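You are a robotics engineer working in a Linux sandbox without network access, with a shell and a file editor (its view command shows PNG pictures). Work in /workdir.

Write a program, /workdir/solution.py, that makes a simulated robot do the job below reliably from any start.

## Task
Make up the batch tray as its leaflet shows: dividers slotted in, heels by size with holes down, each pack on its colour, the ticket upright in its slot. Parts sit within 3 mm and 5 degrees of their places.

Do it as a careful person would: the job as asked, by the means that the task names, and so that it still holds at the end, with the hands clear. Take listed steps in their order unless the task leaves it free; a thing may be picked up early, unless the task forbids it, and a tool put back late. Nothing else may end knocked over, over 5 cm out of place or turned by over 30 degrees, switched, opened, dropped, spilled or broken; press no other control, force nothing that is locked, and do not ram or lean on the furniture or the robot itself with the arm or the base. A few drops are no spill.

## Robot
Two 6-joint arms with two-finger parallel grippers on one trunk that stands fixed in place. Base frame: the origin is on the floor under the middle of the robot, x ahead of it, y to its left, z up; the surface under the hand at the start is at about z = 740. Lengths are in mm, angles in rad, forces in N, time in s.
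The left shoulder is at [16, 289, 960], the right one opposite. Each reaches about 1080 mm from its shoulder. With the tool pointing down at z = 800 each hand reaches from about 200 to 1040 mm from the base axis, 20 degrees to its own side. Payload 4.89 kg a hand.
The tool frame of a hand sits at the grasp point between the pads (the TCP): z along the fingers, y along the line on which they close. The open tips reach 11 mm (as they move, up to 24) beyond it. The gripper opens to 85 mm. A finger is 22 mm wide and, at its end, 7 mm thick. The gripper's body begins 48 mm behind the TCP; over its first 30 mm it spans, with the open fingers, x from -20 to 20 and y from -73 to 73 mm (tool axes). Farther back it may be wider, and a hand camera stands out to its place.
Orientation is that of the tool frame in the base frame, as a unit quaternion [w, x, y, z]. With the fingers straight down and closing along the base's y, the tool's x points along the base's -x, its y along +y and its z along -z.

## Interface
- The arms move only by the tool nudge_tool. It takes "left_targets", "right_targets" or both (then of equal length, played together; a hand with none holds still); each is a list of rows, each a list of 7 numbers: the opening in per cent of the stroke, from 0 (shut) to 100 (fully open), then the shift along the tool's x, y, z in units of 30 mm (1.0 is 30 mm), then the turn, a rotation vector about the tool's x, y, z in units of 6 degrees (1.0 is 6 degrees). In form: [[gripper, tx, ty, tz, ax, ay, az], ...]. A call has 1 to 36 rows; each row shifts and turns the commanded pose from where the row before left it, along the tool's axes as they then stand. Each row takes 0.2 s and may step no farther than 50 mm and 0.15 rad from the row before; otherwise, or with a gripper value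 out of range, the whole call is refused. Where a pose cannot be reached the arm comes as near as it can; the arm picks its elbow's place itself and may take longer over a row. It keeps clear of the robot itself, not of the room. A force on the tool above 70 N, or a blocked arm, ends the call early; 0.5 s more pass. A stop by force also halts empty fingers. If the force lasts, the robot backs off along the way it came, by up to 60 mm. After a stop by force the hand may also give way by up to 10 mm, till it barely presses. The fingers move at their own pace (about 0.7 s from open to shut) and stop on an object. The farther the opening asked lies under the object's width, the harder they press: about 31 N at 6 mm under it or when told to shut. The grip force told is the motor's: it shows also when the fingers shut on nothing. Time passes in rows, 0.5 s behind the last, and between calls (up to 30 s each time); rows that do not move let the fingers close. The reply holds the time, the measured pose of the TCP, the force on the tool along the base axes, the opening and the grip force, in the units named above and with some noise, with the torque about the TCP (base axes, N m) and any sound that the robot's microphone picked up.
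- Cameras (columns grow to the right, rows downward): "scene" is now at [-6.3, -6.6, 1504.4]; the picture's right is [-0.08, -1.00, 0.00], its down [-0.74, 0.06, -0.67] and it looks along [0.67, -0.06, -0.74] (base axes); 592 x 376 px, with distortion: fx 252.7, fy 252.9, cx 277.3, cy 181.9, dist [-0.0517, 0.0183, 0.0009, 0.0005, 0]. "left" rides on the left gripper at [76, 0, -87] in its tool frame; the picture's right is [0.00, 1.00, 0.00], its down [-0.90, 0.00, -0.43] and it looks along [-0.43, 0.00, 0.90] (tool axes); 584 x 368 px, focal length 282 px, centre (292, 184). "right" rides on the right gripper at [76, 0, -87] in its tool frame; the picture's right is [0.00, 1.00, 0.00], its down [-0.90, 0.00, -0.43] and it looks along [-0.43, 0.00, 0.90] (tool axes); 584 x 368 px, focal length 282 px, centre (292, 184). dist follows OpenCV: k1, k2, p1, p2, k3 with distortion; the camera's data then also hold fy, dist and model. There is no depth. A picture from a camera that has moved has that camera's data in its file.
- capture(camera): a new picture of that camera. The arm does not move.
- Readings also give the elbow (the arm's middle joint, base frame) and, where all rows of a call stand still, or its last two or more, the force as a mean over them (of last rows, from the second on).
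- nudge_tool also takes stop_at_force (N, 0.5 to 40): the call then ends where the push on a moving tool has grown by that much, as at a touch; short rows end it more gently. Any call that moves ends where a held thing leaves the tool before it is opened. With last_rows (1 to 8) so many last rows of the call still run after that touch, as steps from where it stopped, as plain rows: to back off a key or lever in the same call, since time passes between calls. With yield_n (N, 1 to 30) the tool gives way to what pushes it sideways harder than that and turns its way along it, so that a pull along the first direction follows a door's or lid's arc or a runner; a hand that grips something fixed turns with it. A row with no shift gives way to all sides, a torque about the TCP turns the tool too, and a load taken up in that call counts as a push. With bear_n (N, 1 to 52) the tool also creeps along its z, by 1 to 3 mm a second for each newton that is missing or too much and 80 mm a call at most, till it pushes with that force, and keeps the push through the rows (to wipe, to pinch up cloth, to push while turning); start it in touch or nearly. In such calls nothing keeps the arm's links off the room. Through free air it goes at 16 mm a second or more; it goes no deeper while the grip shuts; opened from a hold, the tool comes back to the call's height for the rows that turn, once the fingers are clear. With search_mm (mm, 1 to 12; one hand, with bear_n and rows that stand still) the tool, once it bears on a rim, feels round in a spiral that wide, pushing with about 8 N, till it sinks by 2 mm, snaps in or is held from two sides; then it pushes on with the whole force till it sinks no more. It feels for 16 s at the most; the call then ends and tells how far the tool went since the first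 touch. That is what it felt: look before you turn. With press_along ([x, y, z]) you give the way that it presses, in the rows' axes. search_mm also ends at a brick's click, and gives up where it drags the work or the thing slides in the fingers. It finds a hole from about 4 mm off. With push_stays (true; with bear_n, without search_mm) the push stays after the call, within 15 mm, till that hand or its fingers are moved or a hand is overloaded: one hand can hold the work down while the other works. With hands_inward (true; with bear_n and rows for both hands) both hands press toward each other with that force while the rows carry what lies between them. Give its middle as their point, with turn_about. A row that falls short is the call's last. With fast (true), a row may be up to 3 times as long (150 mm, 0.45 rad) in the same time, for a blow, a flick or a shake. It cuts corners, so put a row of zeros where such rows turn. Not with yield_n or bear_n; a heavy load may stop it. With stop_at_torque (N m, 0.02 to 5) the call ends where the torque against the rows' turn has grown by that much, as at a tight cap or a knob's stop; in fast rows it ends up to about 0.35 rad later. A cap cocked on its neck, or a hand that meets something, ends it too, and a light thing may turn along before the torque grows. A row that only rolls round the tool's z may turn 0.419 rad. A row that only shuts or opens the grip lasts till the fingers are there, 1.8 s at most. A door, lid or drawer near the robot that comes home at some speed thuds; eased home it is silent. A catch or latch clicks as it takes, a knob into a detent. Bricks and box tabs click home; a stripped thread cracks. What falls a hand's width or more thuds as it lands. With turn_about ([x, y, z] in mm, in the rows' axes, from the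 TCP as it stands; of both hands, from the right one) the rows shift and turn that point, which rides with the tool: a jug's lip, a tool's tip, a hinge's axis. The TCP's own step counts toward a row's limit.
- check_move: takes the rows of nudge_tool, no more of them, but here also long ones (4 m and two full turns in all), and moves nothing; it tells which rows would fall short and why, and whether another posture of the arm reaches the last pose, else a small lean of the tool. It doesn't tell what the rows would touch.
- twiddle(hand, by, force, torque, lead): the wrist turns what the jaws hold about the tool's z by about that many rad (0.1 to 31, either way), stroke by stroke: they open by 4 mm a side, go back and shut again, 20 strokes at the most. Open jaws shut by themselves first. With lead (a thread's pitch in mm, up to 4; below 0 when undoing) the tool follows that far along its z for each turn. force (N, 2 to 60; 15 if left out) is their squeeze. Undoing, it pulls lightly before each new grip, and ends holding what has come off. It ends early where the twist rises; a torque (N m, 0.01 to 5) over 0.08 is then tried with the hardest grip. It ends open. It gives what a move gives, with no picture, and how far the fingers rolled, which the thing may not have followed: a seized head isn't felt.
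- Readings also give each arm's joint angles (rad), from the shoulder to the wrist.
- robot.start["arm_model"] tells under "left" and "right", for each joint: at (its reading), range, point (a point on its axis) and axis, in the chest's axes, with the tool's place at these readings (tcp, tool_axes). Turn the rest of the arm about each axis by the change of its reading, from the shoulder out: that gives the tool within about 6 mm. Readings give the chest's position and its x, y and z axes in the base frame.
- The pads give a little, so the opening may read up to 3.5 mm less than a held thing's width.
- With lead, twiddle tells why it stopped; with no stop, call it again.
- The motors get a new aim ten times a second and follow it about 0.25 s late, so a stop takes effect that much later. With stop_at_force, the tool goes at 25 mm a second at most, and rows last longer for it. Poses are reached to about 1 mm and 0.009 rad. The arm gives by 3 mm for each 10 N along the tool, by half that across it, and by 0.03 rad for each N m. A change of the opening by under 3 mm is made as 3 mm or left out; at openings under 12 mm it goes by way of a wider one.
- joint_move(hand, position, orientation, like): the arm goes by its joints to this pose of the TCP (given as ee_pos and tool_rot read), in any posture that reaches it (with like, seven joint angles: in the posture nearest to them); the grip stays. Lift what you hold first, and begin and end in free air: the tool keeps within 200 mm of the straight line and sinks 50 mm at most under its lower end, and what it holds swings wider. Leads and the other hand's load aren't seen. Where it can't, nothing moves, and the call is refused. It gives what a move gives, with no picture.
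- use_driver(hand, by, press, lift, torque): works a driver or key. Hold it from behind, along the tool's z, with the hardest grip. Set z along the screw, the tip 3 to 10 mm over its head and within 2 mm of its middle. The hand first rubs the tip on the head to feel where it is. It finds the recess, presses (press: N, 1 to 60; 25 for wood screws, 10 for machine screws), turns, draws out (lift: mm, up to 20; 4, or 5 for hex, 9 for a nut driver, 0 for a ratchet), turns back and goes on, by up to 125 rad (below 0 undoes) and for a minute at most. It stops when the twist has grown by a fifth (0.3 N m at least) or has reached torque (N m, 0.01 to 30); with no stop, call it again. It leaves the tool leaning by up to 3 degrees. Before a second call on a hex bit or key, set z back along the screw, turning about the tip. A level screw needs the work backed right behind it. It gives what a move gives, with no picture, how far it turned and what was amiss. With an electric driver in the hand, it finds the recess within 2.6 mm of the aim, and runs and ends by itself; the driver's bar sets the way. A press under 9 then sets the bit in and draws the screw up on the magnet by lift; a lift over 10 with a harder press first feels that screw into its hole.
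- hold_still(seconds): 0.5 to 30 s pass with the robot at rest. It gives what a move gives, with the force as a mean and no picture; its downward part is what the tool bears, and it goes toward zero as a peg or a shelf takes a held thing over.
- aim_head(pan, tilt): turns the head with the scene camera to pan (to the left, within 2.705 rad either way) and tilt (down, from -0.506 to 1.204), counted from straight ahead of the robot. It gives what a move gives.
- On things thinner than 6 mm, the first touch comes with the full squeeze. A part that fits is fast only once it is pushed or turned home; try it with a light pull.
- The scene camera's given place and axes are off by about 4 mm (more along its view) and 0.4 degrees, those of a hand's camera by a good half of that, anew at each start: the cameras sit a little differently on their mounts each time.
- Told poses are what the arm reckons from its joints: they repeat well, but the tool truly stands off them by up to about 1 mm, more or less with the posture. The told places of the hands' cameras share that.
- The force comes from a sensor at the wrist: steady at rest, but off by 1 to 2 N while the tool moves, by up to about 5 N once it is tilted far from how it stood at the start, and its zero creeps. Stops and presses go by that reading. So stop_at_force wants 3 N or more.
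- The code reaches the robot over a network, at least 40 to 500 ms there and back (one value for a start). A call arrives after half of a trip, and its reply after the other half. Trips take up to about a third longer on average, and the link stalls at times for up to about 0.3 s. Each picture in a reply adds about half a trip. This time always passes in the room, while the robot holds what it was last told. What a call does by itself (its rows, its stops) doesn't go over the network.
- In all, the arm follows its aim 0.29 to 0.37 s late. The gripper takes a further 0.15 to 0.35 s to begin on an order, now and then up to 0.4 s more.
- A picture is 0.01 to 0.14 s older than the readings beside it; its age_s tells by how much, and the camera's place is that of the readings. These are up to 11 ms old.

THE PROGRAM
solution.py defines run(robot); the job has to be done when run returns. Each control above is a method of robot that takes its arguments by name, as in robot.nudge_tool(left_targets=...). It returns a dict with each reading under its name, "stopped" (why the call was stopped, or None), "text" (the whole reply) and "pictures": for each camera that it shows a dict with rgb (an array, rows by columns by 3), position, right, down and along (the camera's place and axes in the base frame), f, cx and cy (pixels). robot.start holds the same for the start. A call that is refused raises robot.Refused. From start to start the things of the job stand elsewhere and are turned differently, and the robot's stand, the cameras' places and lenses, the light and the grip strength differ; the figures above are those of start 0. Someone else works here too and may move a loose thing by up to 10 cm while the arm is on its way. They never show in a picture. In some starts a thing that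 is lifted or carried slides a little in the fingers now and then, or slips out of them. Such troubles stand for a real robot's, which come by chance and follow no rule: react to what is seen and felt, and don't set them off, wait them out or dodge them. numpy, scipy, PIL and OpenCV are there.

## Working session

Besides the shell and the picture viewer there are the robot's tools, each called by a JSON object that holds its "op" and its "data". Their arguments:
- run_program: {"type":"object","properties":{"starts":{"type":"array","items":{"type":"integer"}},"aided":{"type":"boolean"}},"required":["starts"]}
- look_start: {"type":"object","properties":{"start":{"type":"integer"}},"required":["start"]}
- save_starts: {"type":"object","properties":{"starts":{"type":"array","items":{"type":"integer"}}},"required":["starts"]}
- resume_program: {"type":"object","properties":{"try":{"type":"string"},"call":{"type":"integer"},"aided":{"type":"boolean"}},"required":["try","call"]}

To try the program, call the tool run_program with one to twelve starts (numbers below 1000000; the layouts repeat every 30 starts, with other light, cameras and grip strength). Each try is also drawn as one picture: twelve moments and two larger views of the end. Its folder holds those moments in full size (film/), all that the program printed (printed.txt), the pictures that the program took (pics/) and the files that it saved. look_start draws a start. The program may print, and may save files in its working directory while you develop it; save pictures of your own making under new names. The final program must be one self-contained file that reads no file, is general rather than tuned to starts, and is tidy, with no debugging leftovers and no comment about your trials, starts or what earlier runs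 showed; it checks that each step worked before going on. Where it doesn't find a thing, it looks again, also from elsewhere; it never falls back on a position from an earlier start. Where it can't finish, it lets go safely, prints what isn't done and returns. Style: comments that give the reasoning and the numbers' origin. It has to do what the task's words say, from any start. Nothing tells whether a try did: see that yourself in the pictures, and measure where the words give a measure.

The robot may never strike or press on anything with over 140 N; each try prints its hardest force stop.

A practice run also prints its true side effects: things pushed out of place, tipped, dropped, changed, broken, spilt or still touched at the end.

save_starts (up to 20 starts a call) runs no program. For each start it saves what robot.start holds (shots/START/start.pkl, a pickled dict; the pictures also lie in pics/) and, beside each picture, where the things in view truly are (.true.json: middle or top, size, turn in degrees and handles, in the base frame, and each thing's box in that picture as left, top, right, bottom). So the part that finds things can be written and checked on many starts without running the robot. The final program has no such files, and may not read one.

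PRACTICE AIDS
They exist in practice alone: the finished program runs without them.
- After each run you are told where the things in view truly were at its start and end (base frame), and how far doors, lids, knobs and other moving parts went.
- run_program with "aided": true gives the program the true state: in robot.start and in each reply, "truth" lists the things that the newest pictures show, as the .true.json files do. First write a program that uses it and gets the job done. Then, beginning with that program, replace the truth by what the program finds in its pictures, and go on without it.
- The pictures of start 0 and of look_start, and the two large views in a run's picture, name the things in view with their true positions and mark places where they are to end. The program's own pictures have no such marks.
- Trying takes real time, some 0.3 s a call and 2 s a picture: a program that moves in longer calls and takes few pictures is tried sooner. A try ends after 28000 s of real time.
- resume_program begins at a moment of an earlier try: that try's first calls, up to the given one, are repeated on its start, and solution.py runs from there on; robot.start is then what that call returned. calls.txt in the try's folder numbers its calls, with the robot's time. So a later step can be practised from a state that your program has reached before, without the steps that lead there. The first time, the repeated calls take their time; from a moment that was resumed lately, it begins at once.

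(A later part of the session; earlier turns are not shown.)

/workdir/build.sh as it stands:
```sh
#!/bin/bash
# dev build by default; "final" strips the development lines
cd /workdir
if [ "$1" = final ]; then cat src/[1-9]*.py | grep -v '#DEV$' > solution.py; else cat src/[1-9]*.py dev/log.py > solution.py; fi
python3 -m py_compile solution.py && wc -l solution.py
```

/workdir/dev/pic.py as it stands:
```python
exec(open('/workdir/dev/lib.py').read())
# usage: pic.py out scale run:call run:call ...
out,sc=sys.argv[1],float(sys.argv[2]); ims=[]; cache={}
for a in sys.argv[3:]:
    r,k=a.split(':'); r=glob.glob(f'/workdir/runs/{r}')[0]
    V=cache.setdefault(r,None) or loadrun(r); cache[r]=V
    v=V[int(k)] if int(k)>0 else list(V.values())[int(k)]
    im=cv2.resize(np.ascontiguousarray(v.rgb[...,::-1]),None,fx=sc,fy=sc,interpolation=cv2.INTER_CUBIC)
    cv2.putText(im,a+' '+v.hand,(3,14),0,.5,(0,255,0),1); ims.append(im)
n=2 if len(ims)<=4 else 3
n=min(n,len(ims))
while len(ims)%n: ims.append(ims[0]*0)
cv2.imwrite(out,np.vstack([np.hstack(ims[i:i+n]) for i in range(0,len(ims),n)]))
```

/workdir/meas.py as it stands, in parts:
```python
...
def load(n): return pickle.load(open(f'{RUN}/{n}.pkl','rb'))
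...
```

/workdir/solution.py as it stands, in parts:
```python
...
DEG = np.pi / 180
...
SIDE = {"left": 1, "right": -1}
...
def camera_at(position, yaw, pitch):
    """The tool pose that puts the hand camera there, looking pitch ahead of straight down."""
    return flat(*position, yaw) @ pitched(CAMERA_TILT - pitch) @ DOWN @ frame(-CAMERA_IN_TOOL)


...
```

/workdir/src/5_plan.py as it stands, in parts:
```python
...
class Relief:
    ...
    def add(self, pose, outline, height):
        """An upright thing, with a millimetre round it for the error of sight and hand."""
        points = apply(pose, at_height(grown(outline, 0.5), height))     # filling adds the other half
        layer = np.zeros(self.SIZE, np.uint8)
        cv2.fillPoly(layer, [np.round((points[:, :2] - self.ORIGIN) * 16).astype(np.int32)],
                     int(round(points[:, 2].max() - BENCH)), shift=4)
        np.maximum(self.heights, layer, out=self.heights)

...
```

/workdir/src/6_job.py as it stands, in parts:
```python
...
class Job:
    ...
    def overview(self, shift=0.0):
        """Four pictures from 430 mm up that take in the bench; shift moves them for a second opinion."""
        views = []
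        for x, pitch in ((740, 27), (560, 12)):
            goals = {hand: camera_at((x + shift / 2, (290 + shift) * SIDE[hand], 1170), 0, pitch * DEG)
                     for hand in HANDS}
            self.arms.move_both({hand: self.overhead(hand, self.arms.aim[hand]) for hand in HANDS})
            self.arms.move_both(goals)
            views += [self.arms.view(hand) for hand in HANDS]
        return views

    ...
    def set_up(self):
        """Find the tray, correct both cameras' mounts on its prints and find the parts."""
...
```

View /workdir/v/a.png

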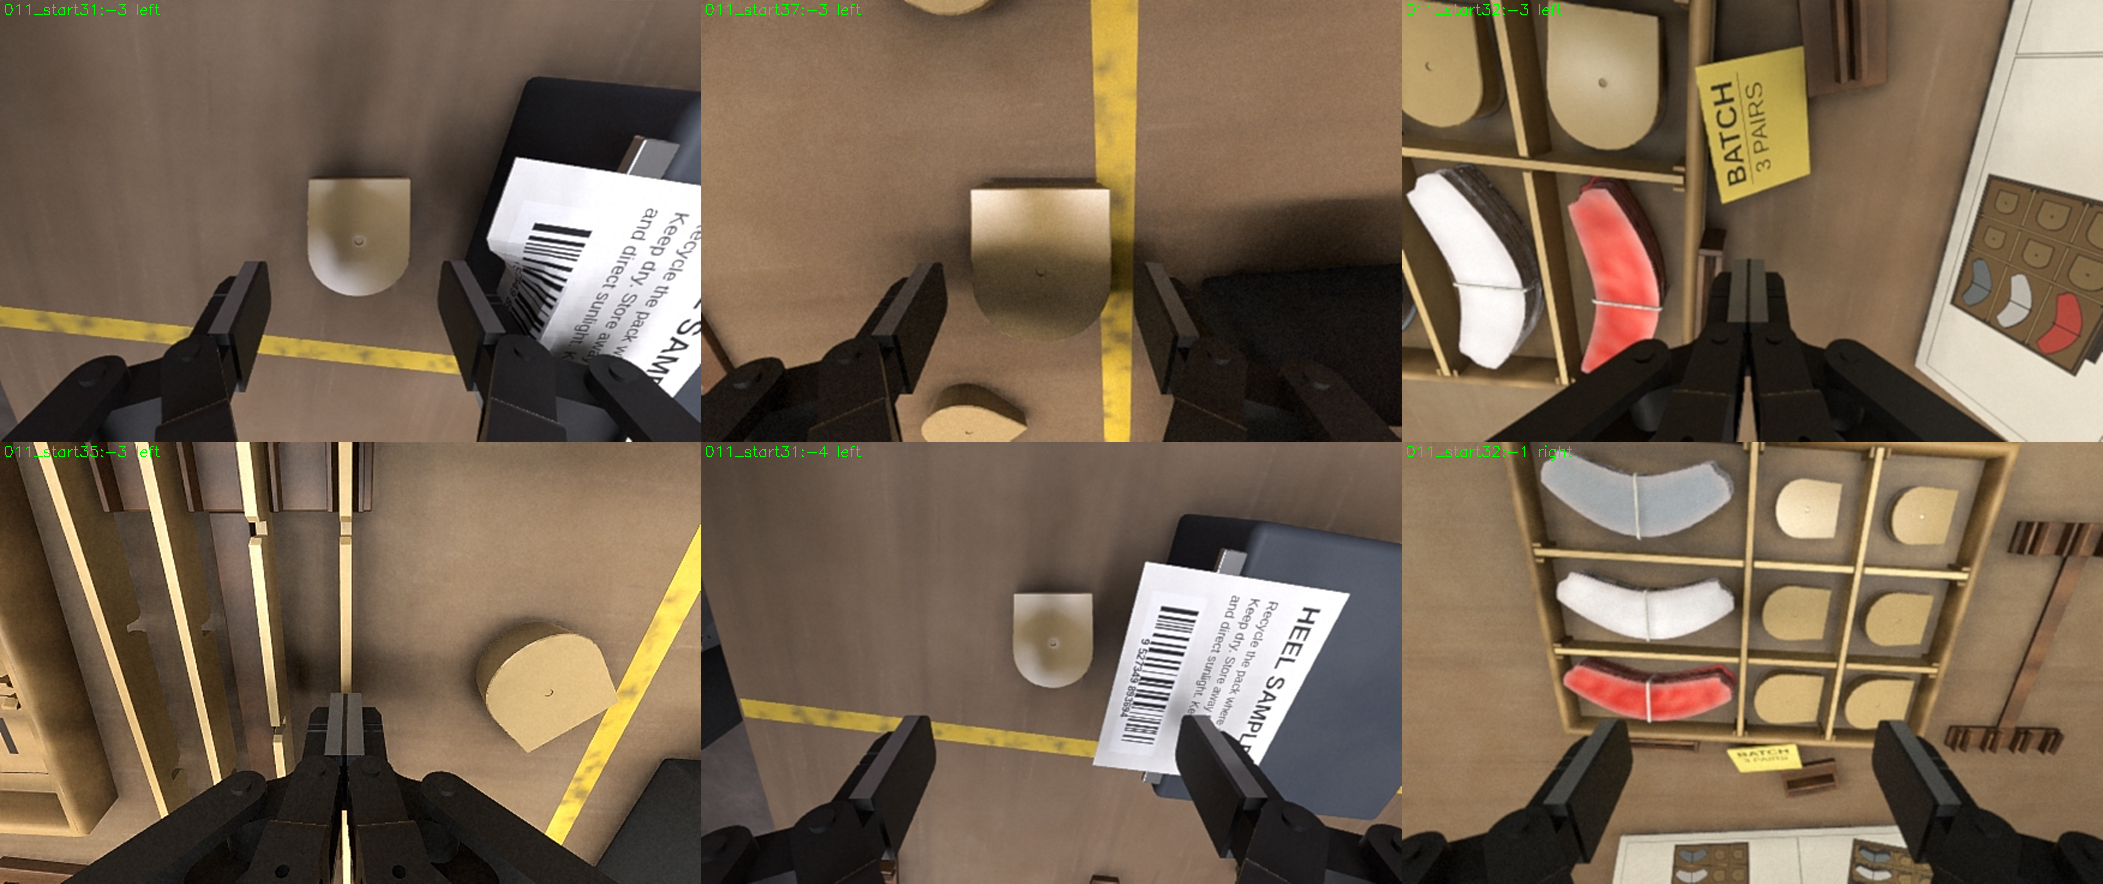

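```bash
cd /workdir && cat truth.py; python3 - <<'EOF'
import sys,collections,json,glob
names=collections.Counter()
for s in range(30):
    seen=set()
    for f in glob.glob(f'shots/{s}/pics/*.true.json'):
        T=json.load(open(f))
        T=T if isinstance(T,list) else T.get('things',T)
        for t in T: seen.add(t['name'])
    names.update(seen)
print(names)
EOF
python3 dev/pic.py v/a.png 1.1 011_start31:3 011_start31:7 011_start37:3 011_start37:7 011_start33:3 011_start33:7 011_start34:3 011_start35:3 011_start35:4
```

```text
import json
def truth(s):
    T={}
    for c in ['scene','left','right']:
        for t in json.load(open(f'shots/{s}/pics/000_{c}.true.json'))['things']:
            T[(t['name'],tuple(t['centre']))]=t
    return [T[k] for k in sorted(T)]
Counter({'large bare heel': 30, 'banded pack of red covers': 30, 'short divider': 30, 'medium bare heel': 30, 'small bare heel': 30, 'yellow batch ticket': 30, 'wooden batch tray': 30, 'banded pack of grey covers': 30, 'long divider': 30, 'banded pack of white covers': 30, 'divider rack': 21, 'feed plate': 9})
```

View /workdir/v/a.png

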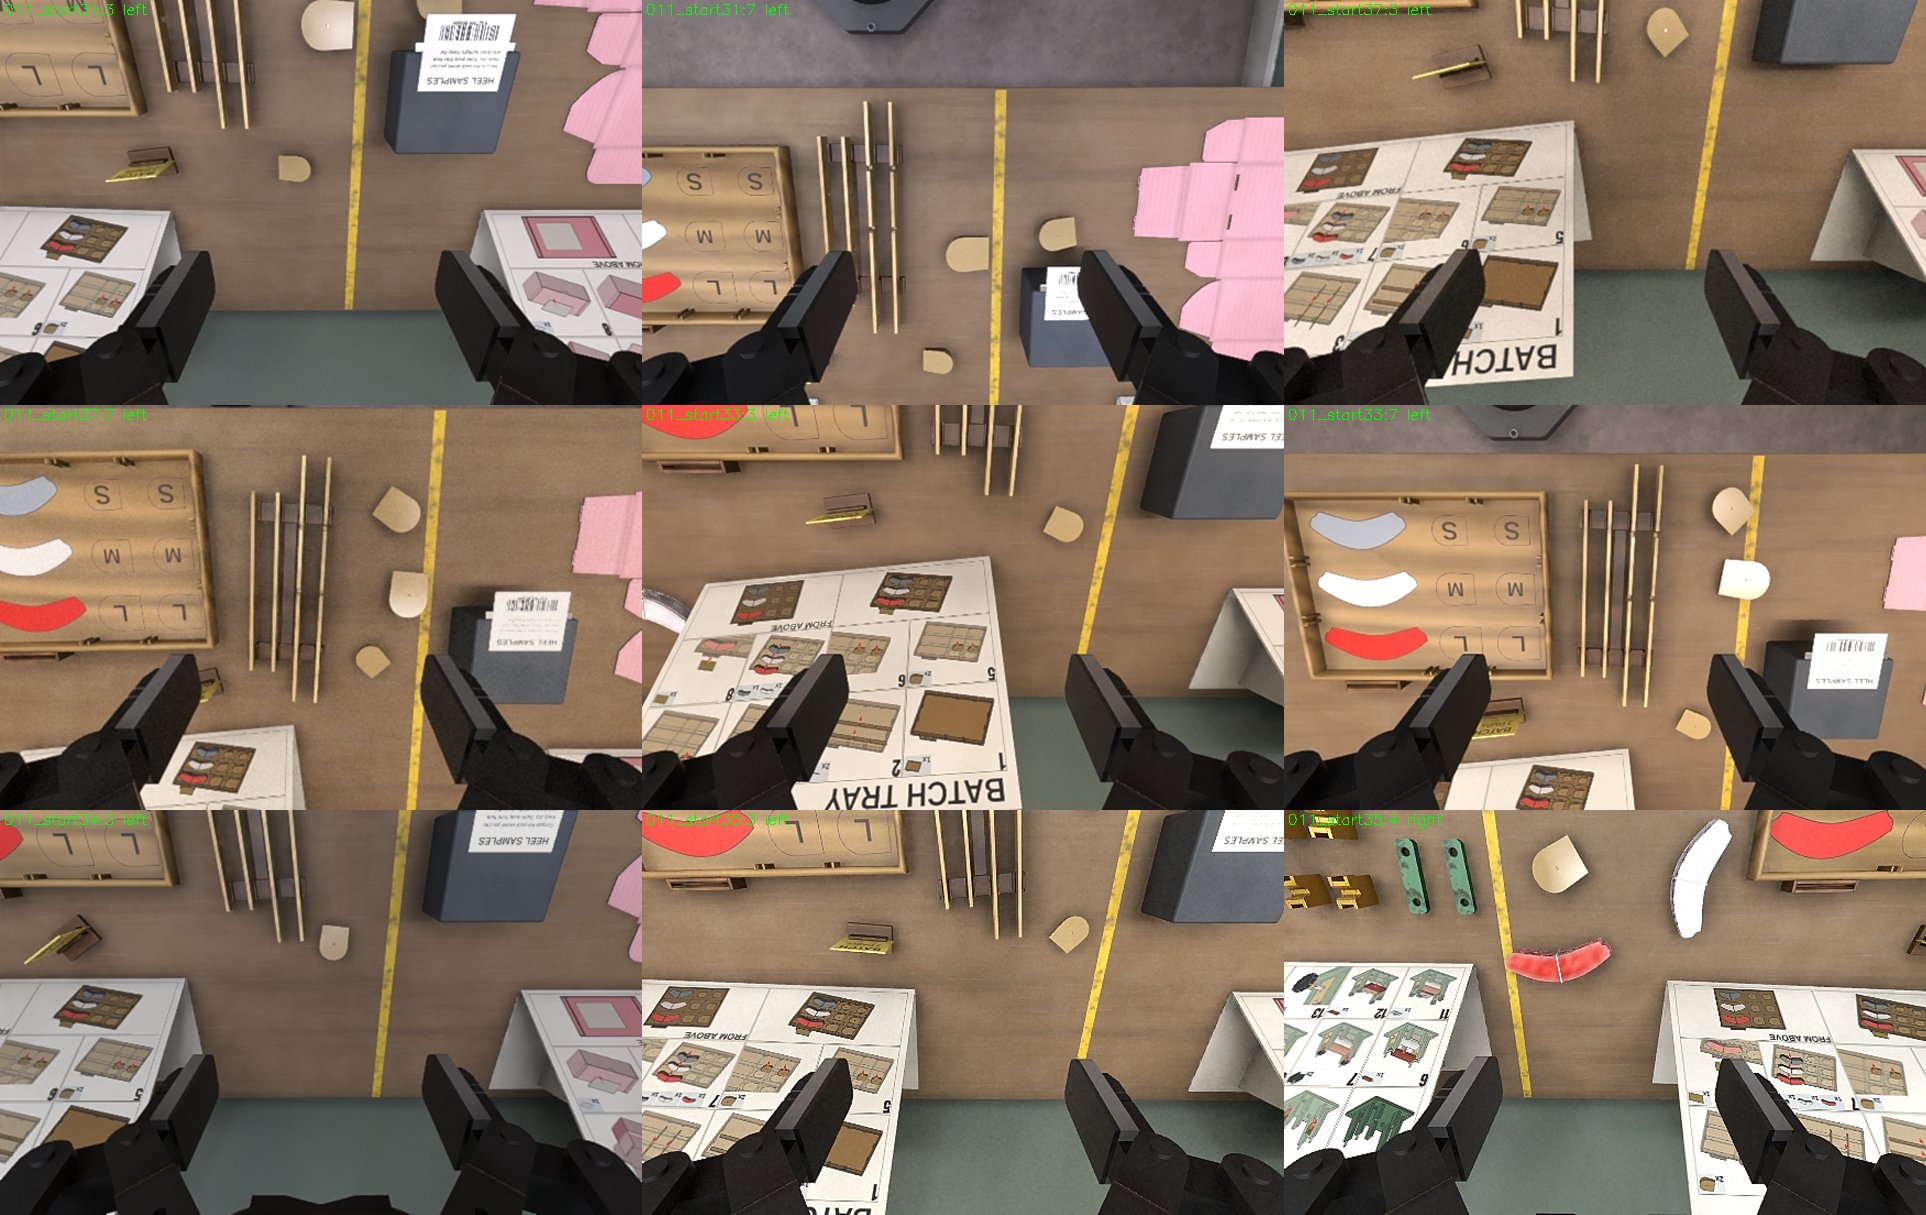

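```bash
cd /workdir && grep -A26 "^red pack t" runs/011_start32/log.txt | cut -c1-150; python3 dev/pic.py v/a.png 1.5 011_start32:199 011_start32:205 011_start32:214 011_start32:220
```

```text
red pack t=422.2 by right price 5.2 from [ 624.66 -297.55  -83.94] to [82. 78. -0.]
  #192 picture right
  look 0.95 [-0.26  0.   -0.43] TRUE-est [-0.3  0.4  0.2] yaw 0.4 tilt 0
  grip 36.4 of 38.50272037492873 opening 57 [-0.3, 0.4, 1.0] [-0.07  0.41  0.03 -0.07 -0.25  0.2 ]
  #196 picture right
  gripped TRUE-est [-0.1  0.8  0.3] yaw 0.6 tilt 0
  carry extra 0
  #199 picture right
  held 0.38 TRUE-est [-0.2  0.8 -0.1] yaw 0.9 tilt 0
  tray 0.98 [-0.35 -0.04 -0.02]
  #201 t=449.6 stopped: stopped in row 12 (right hand): the force on the tool changed by as much as was asked; the commanded pose now lies on the row'
  down: fall 0.0 left 5.6 [ 0.17 -0.42 -5.57 -0.31  0.33 -0.05]
  #205 picture right
  tray 0.96 [-0.13  0.01  0.02]
  lies 0.88 [ 3.12  0.6  -2.61] TRUE-est [3.5 0.4 0.2] yaw -3.1 tilt 0
white pack t=455.2 by right price 6.7 from [ 784.91 -285.52  -70.02] to [82.  0.  0.]
  #207 picture right
  look 0.98 [-0.5   0.12  0.06] TRUE-est [ 1.  -0.2  0.2] yaw -0.0 tilt 0
  grip 36.7 of 38.50088727828505 opening 57 [0.1, 0.0, 3.2] [-0.57  0.22 -0.07  0.04  0.25 -0.07]
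  #211 picture right
  gripped TRUE-est [0.8 1.3 0.2] yaw -1.1 tilt 0
  carry extra 0
  #214 picture right
  held 0.55 TRUE-est [ 1.3  0.9 -0.1] yaw -1.1 tilt 0
  tray 0.91 [0.26 0.01 0.04]
  down: fall 1.7 left 0.6 [-0.3  -0.5  -0.05 -0.01 -0.16  0.01]
  #220 picture right
```

View /workdir/v/a.png

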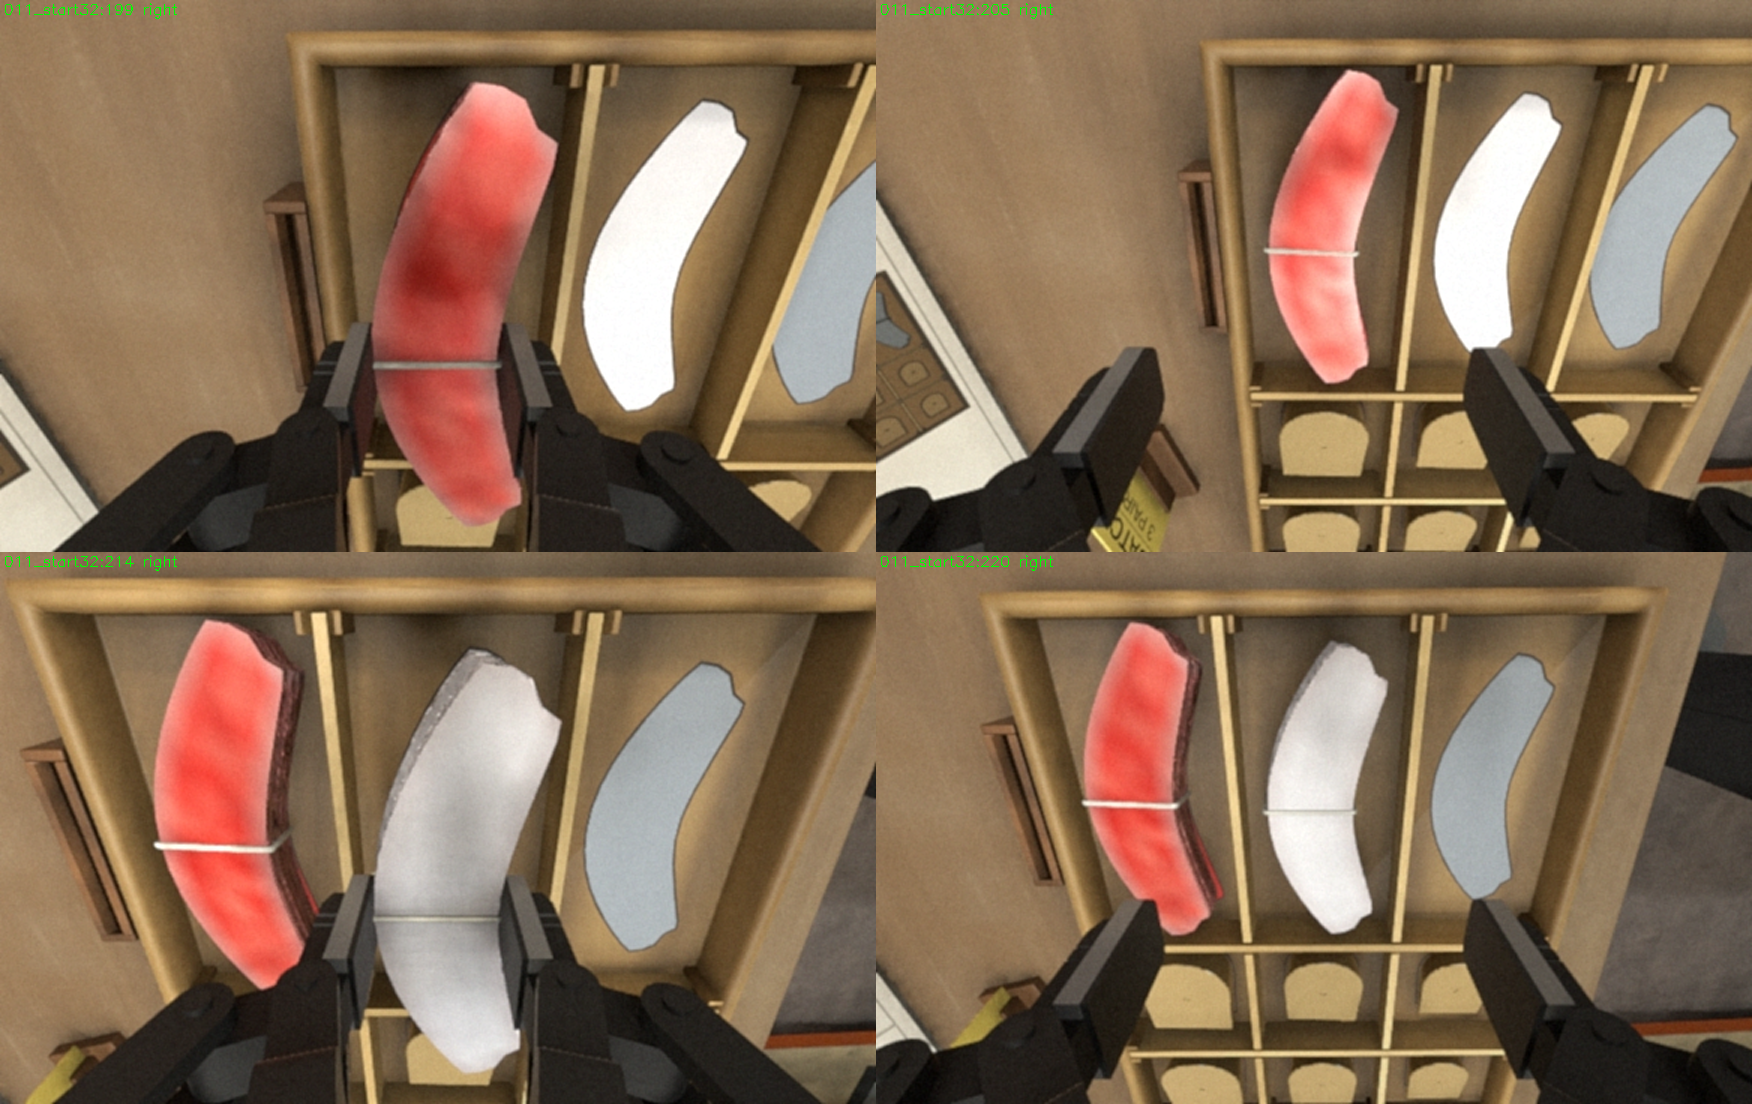

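```bash
cd /workdir && python3 - <<'EOF'
p='src/6_job.py'; s=open(p).read()
s=s.replace("""        for x, pitch in ((740, 27), (560, 12)):
            goals = {hand: camera_at((x + shift / 2, (290 + shift) * SIDE[hand], 1170), 0, pitch * DEG)""","""        for x, y, pitch in ((740, 250, 27), (570, 370, 12)):
            goals = {hand: camera_at((x + shift / 2, (y + shift) * SIDE[hand], 1170), 0, pitch * DEG)""")
open(p,'w').write(s)
EOF
./build.sh && cat >> solution.py <<'EOF'
def _run(robot):
    job = Job(robot)
    job.take_stock = lambda views: None
    job.set_up()
    _pickle.dump((job.tray, job.arms.mount), open('cal.pickle', 'wb'))
EOF
```

```text
1214 solution.py
```

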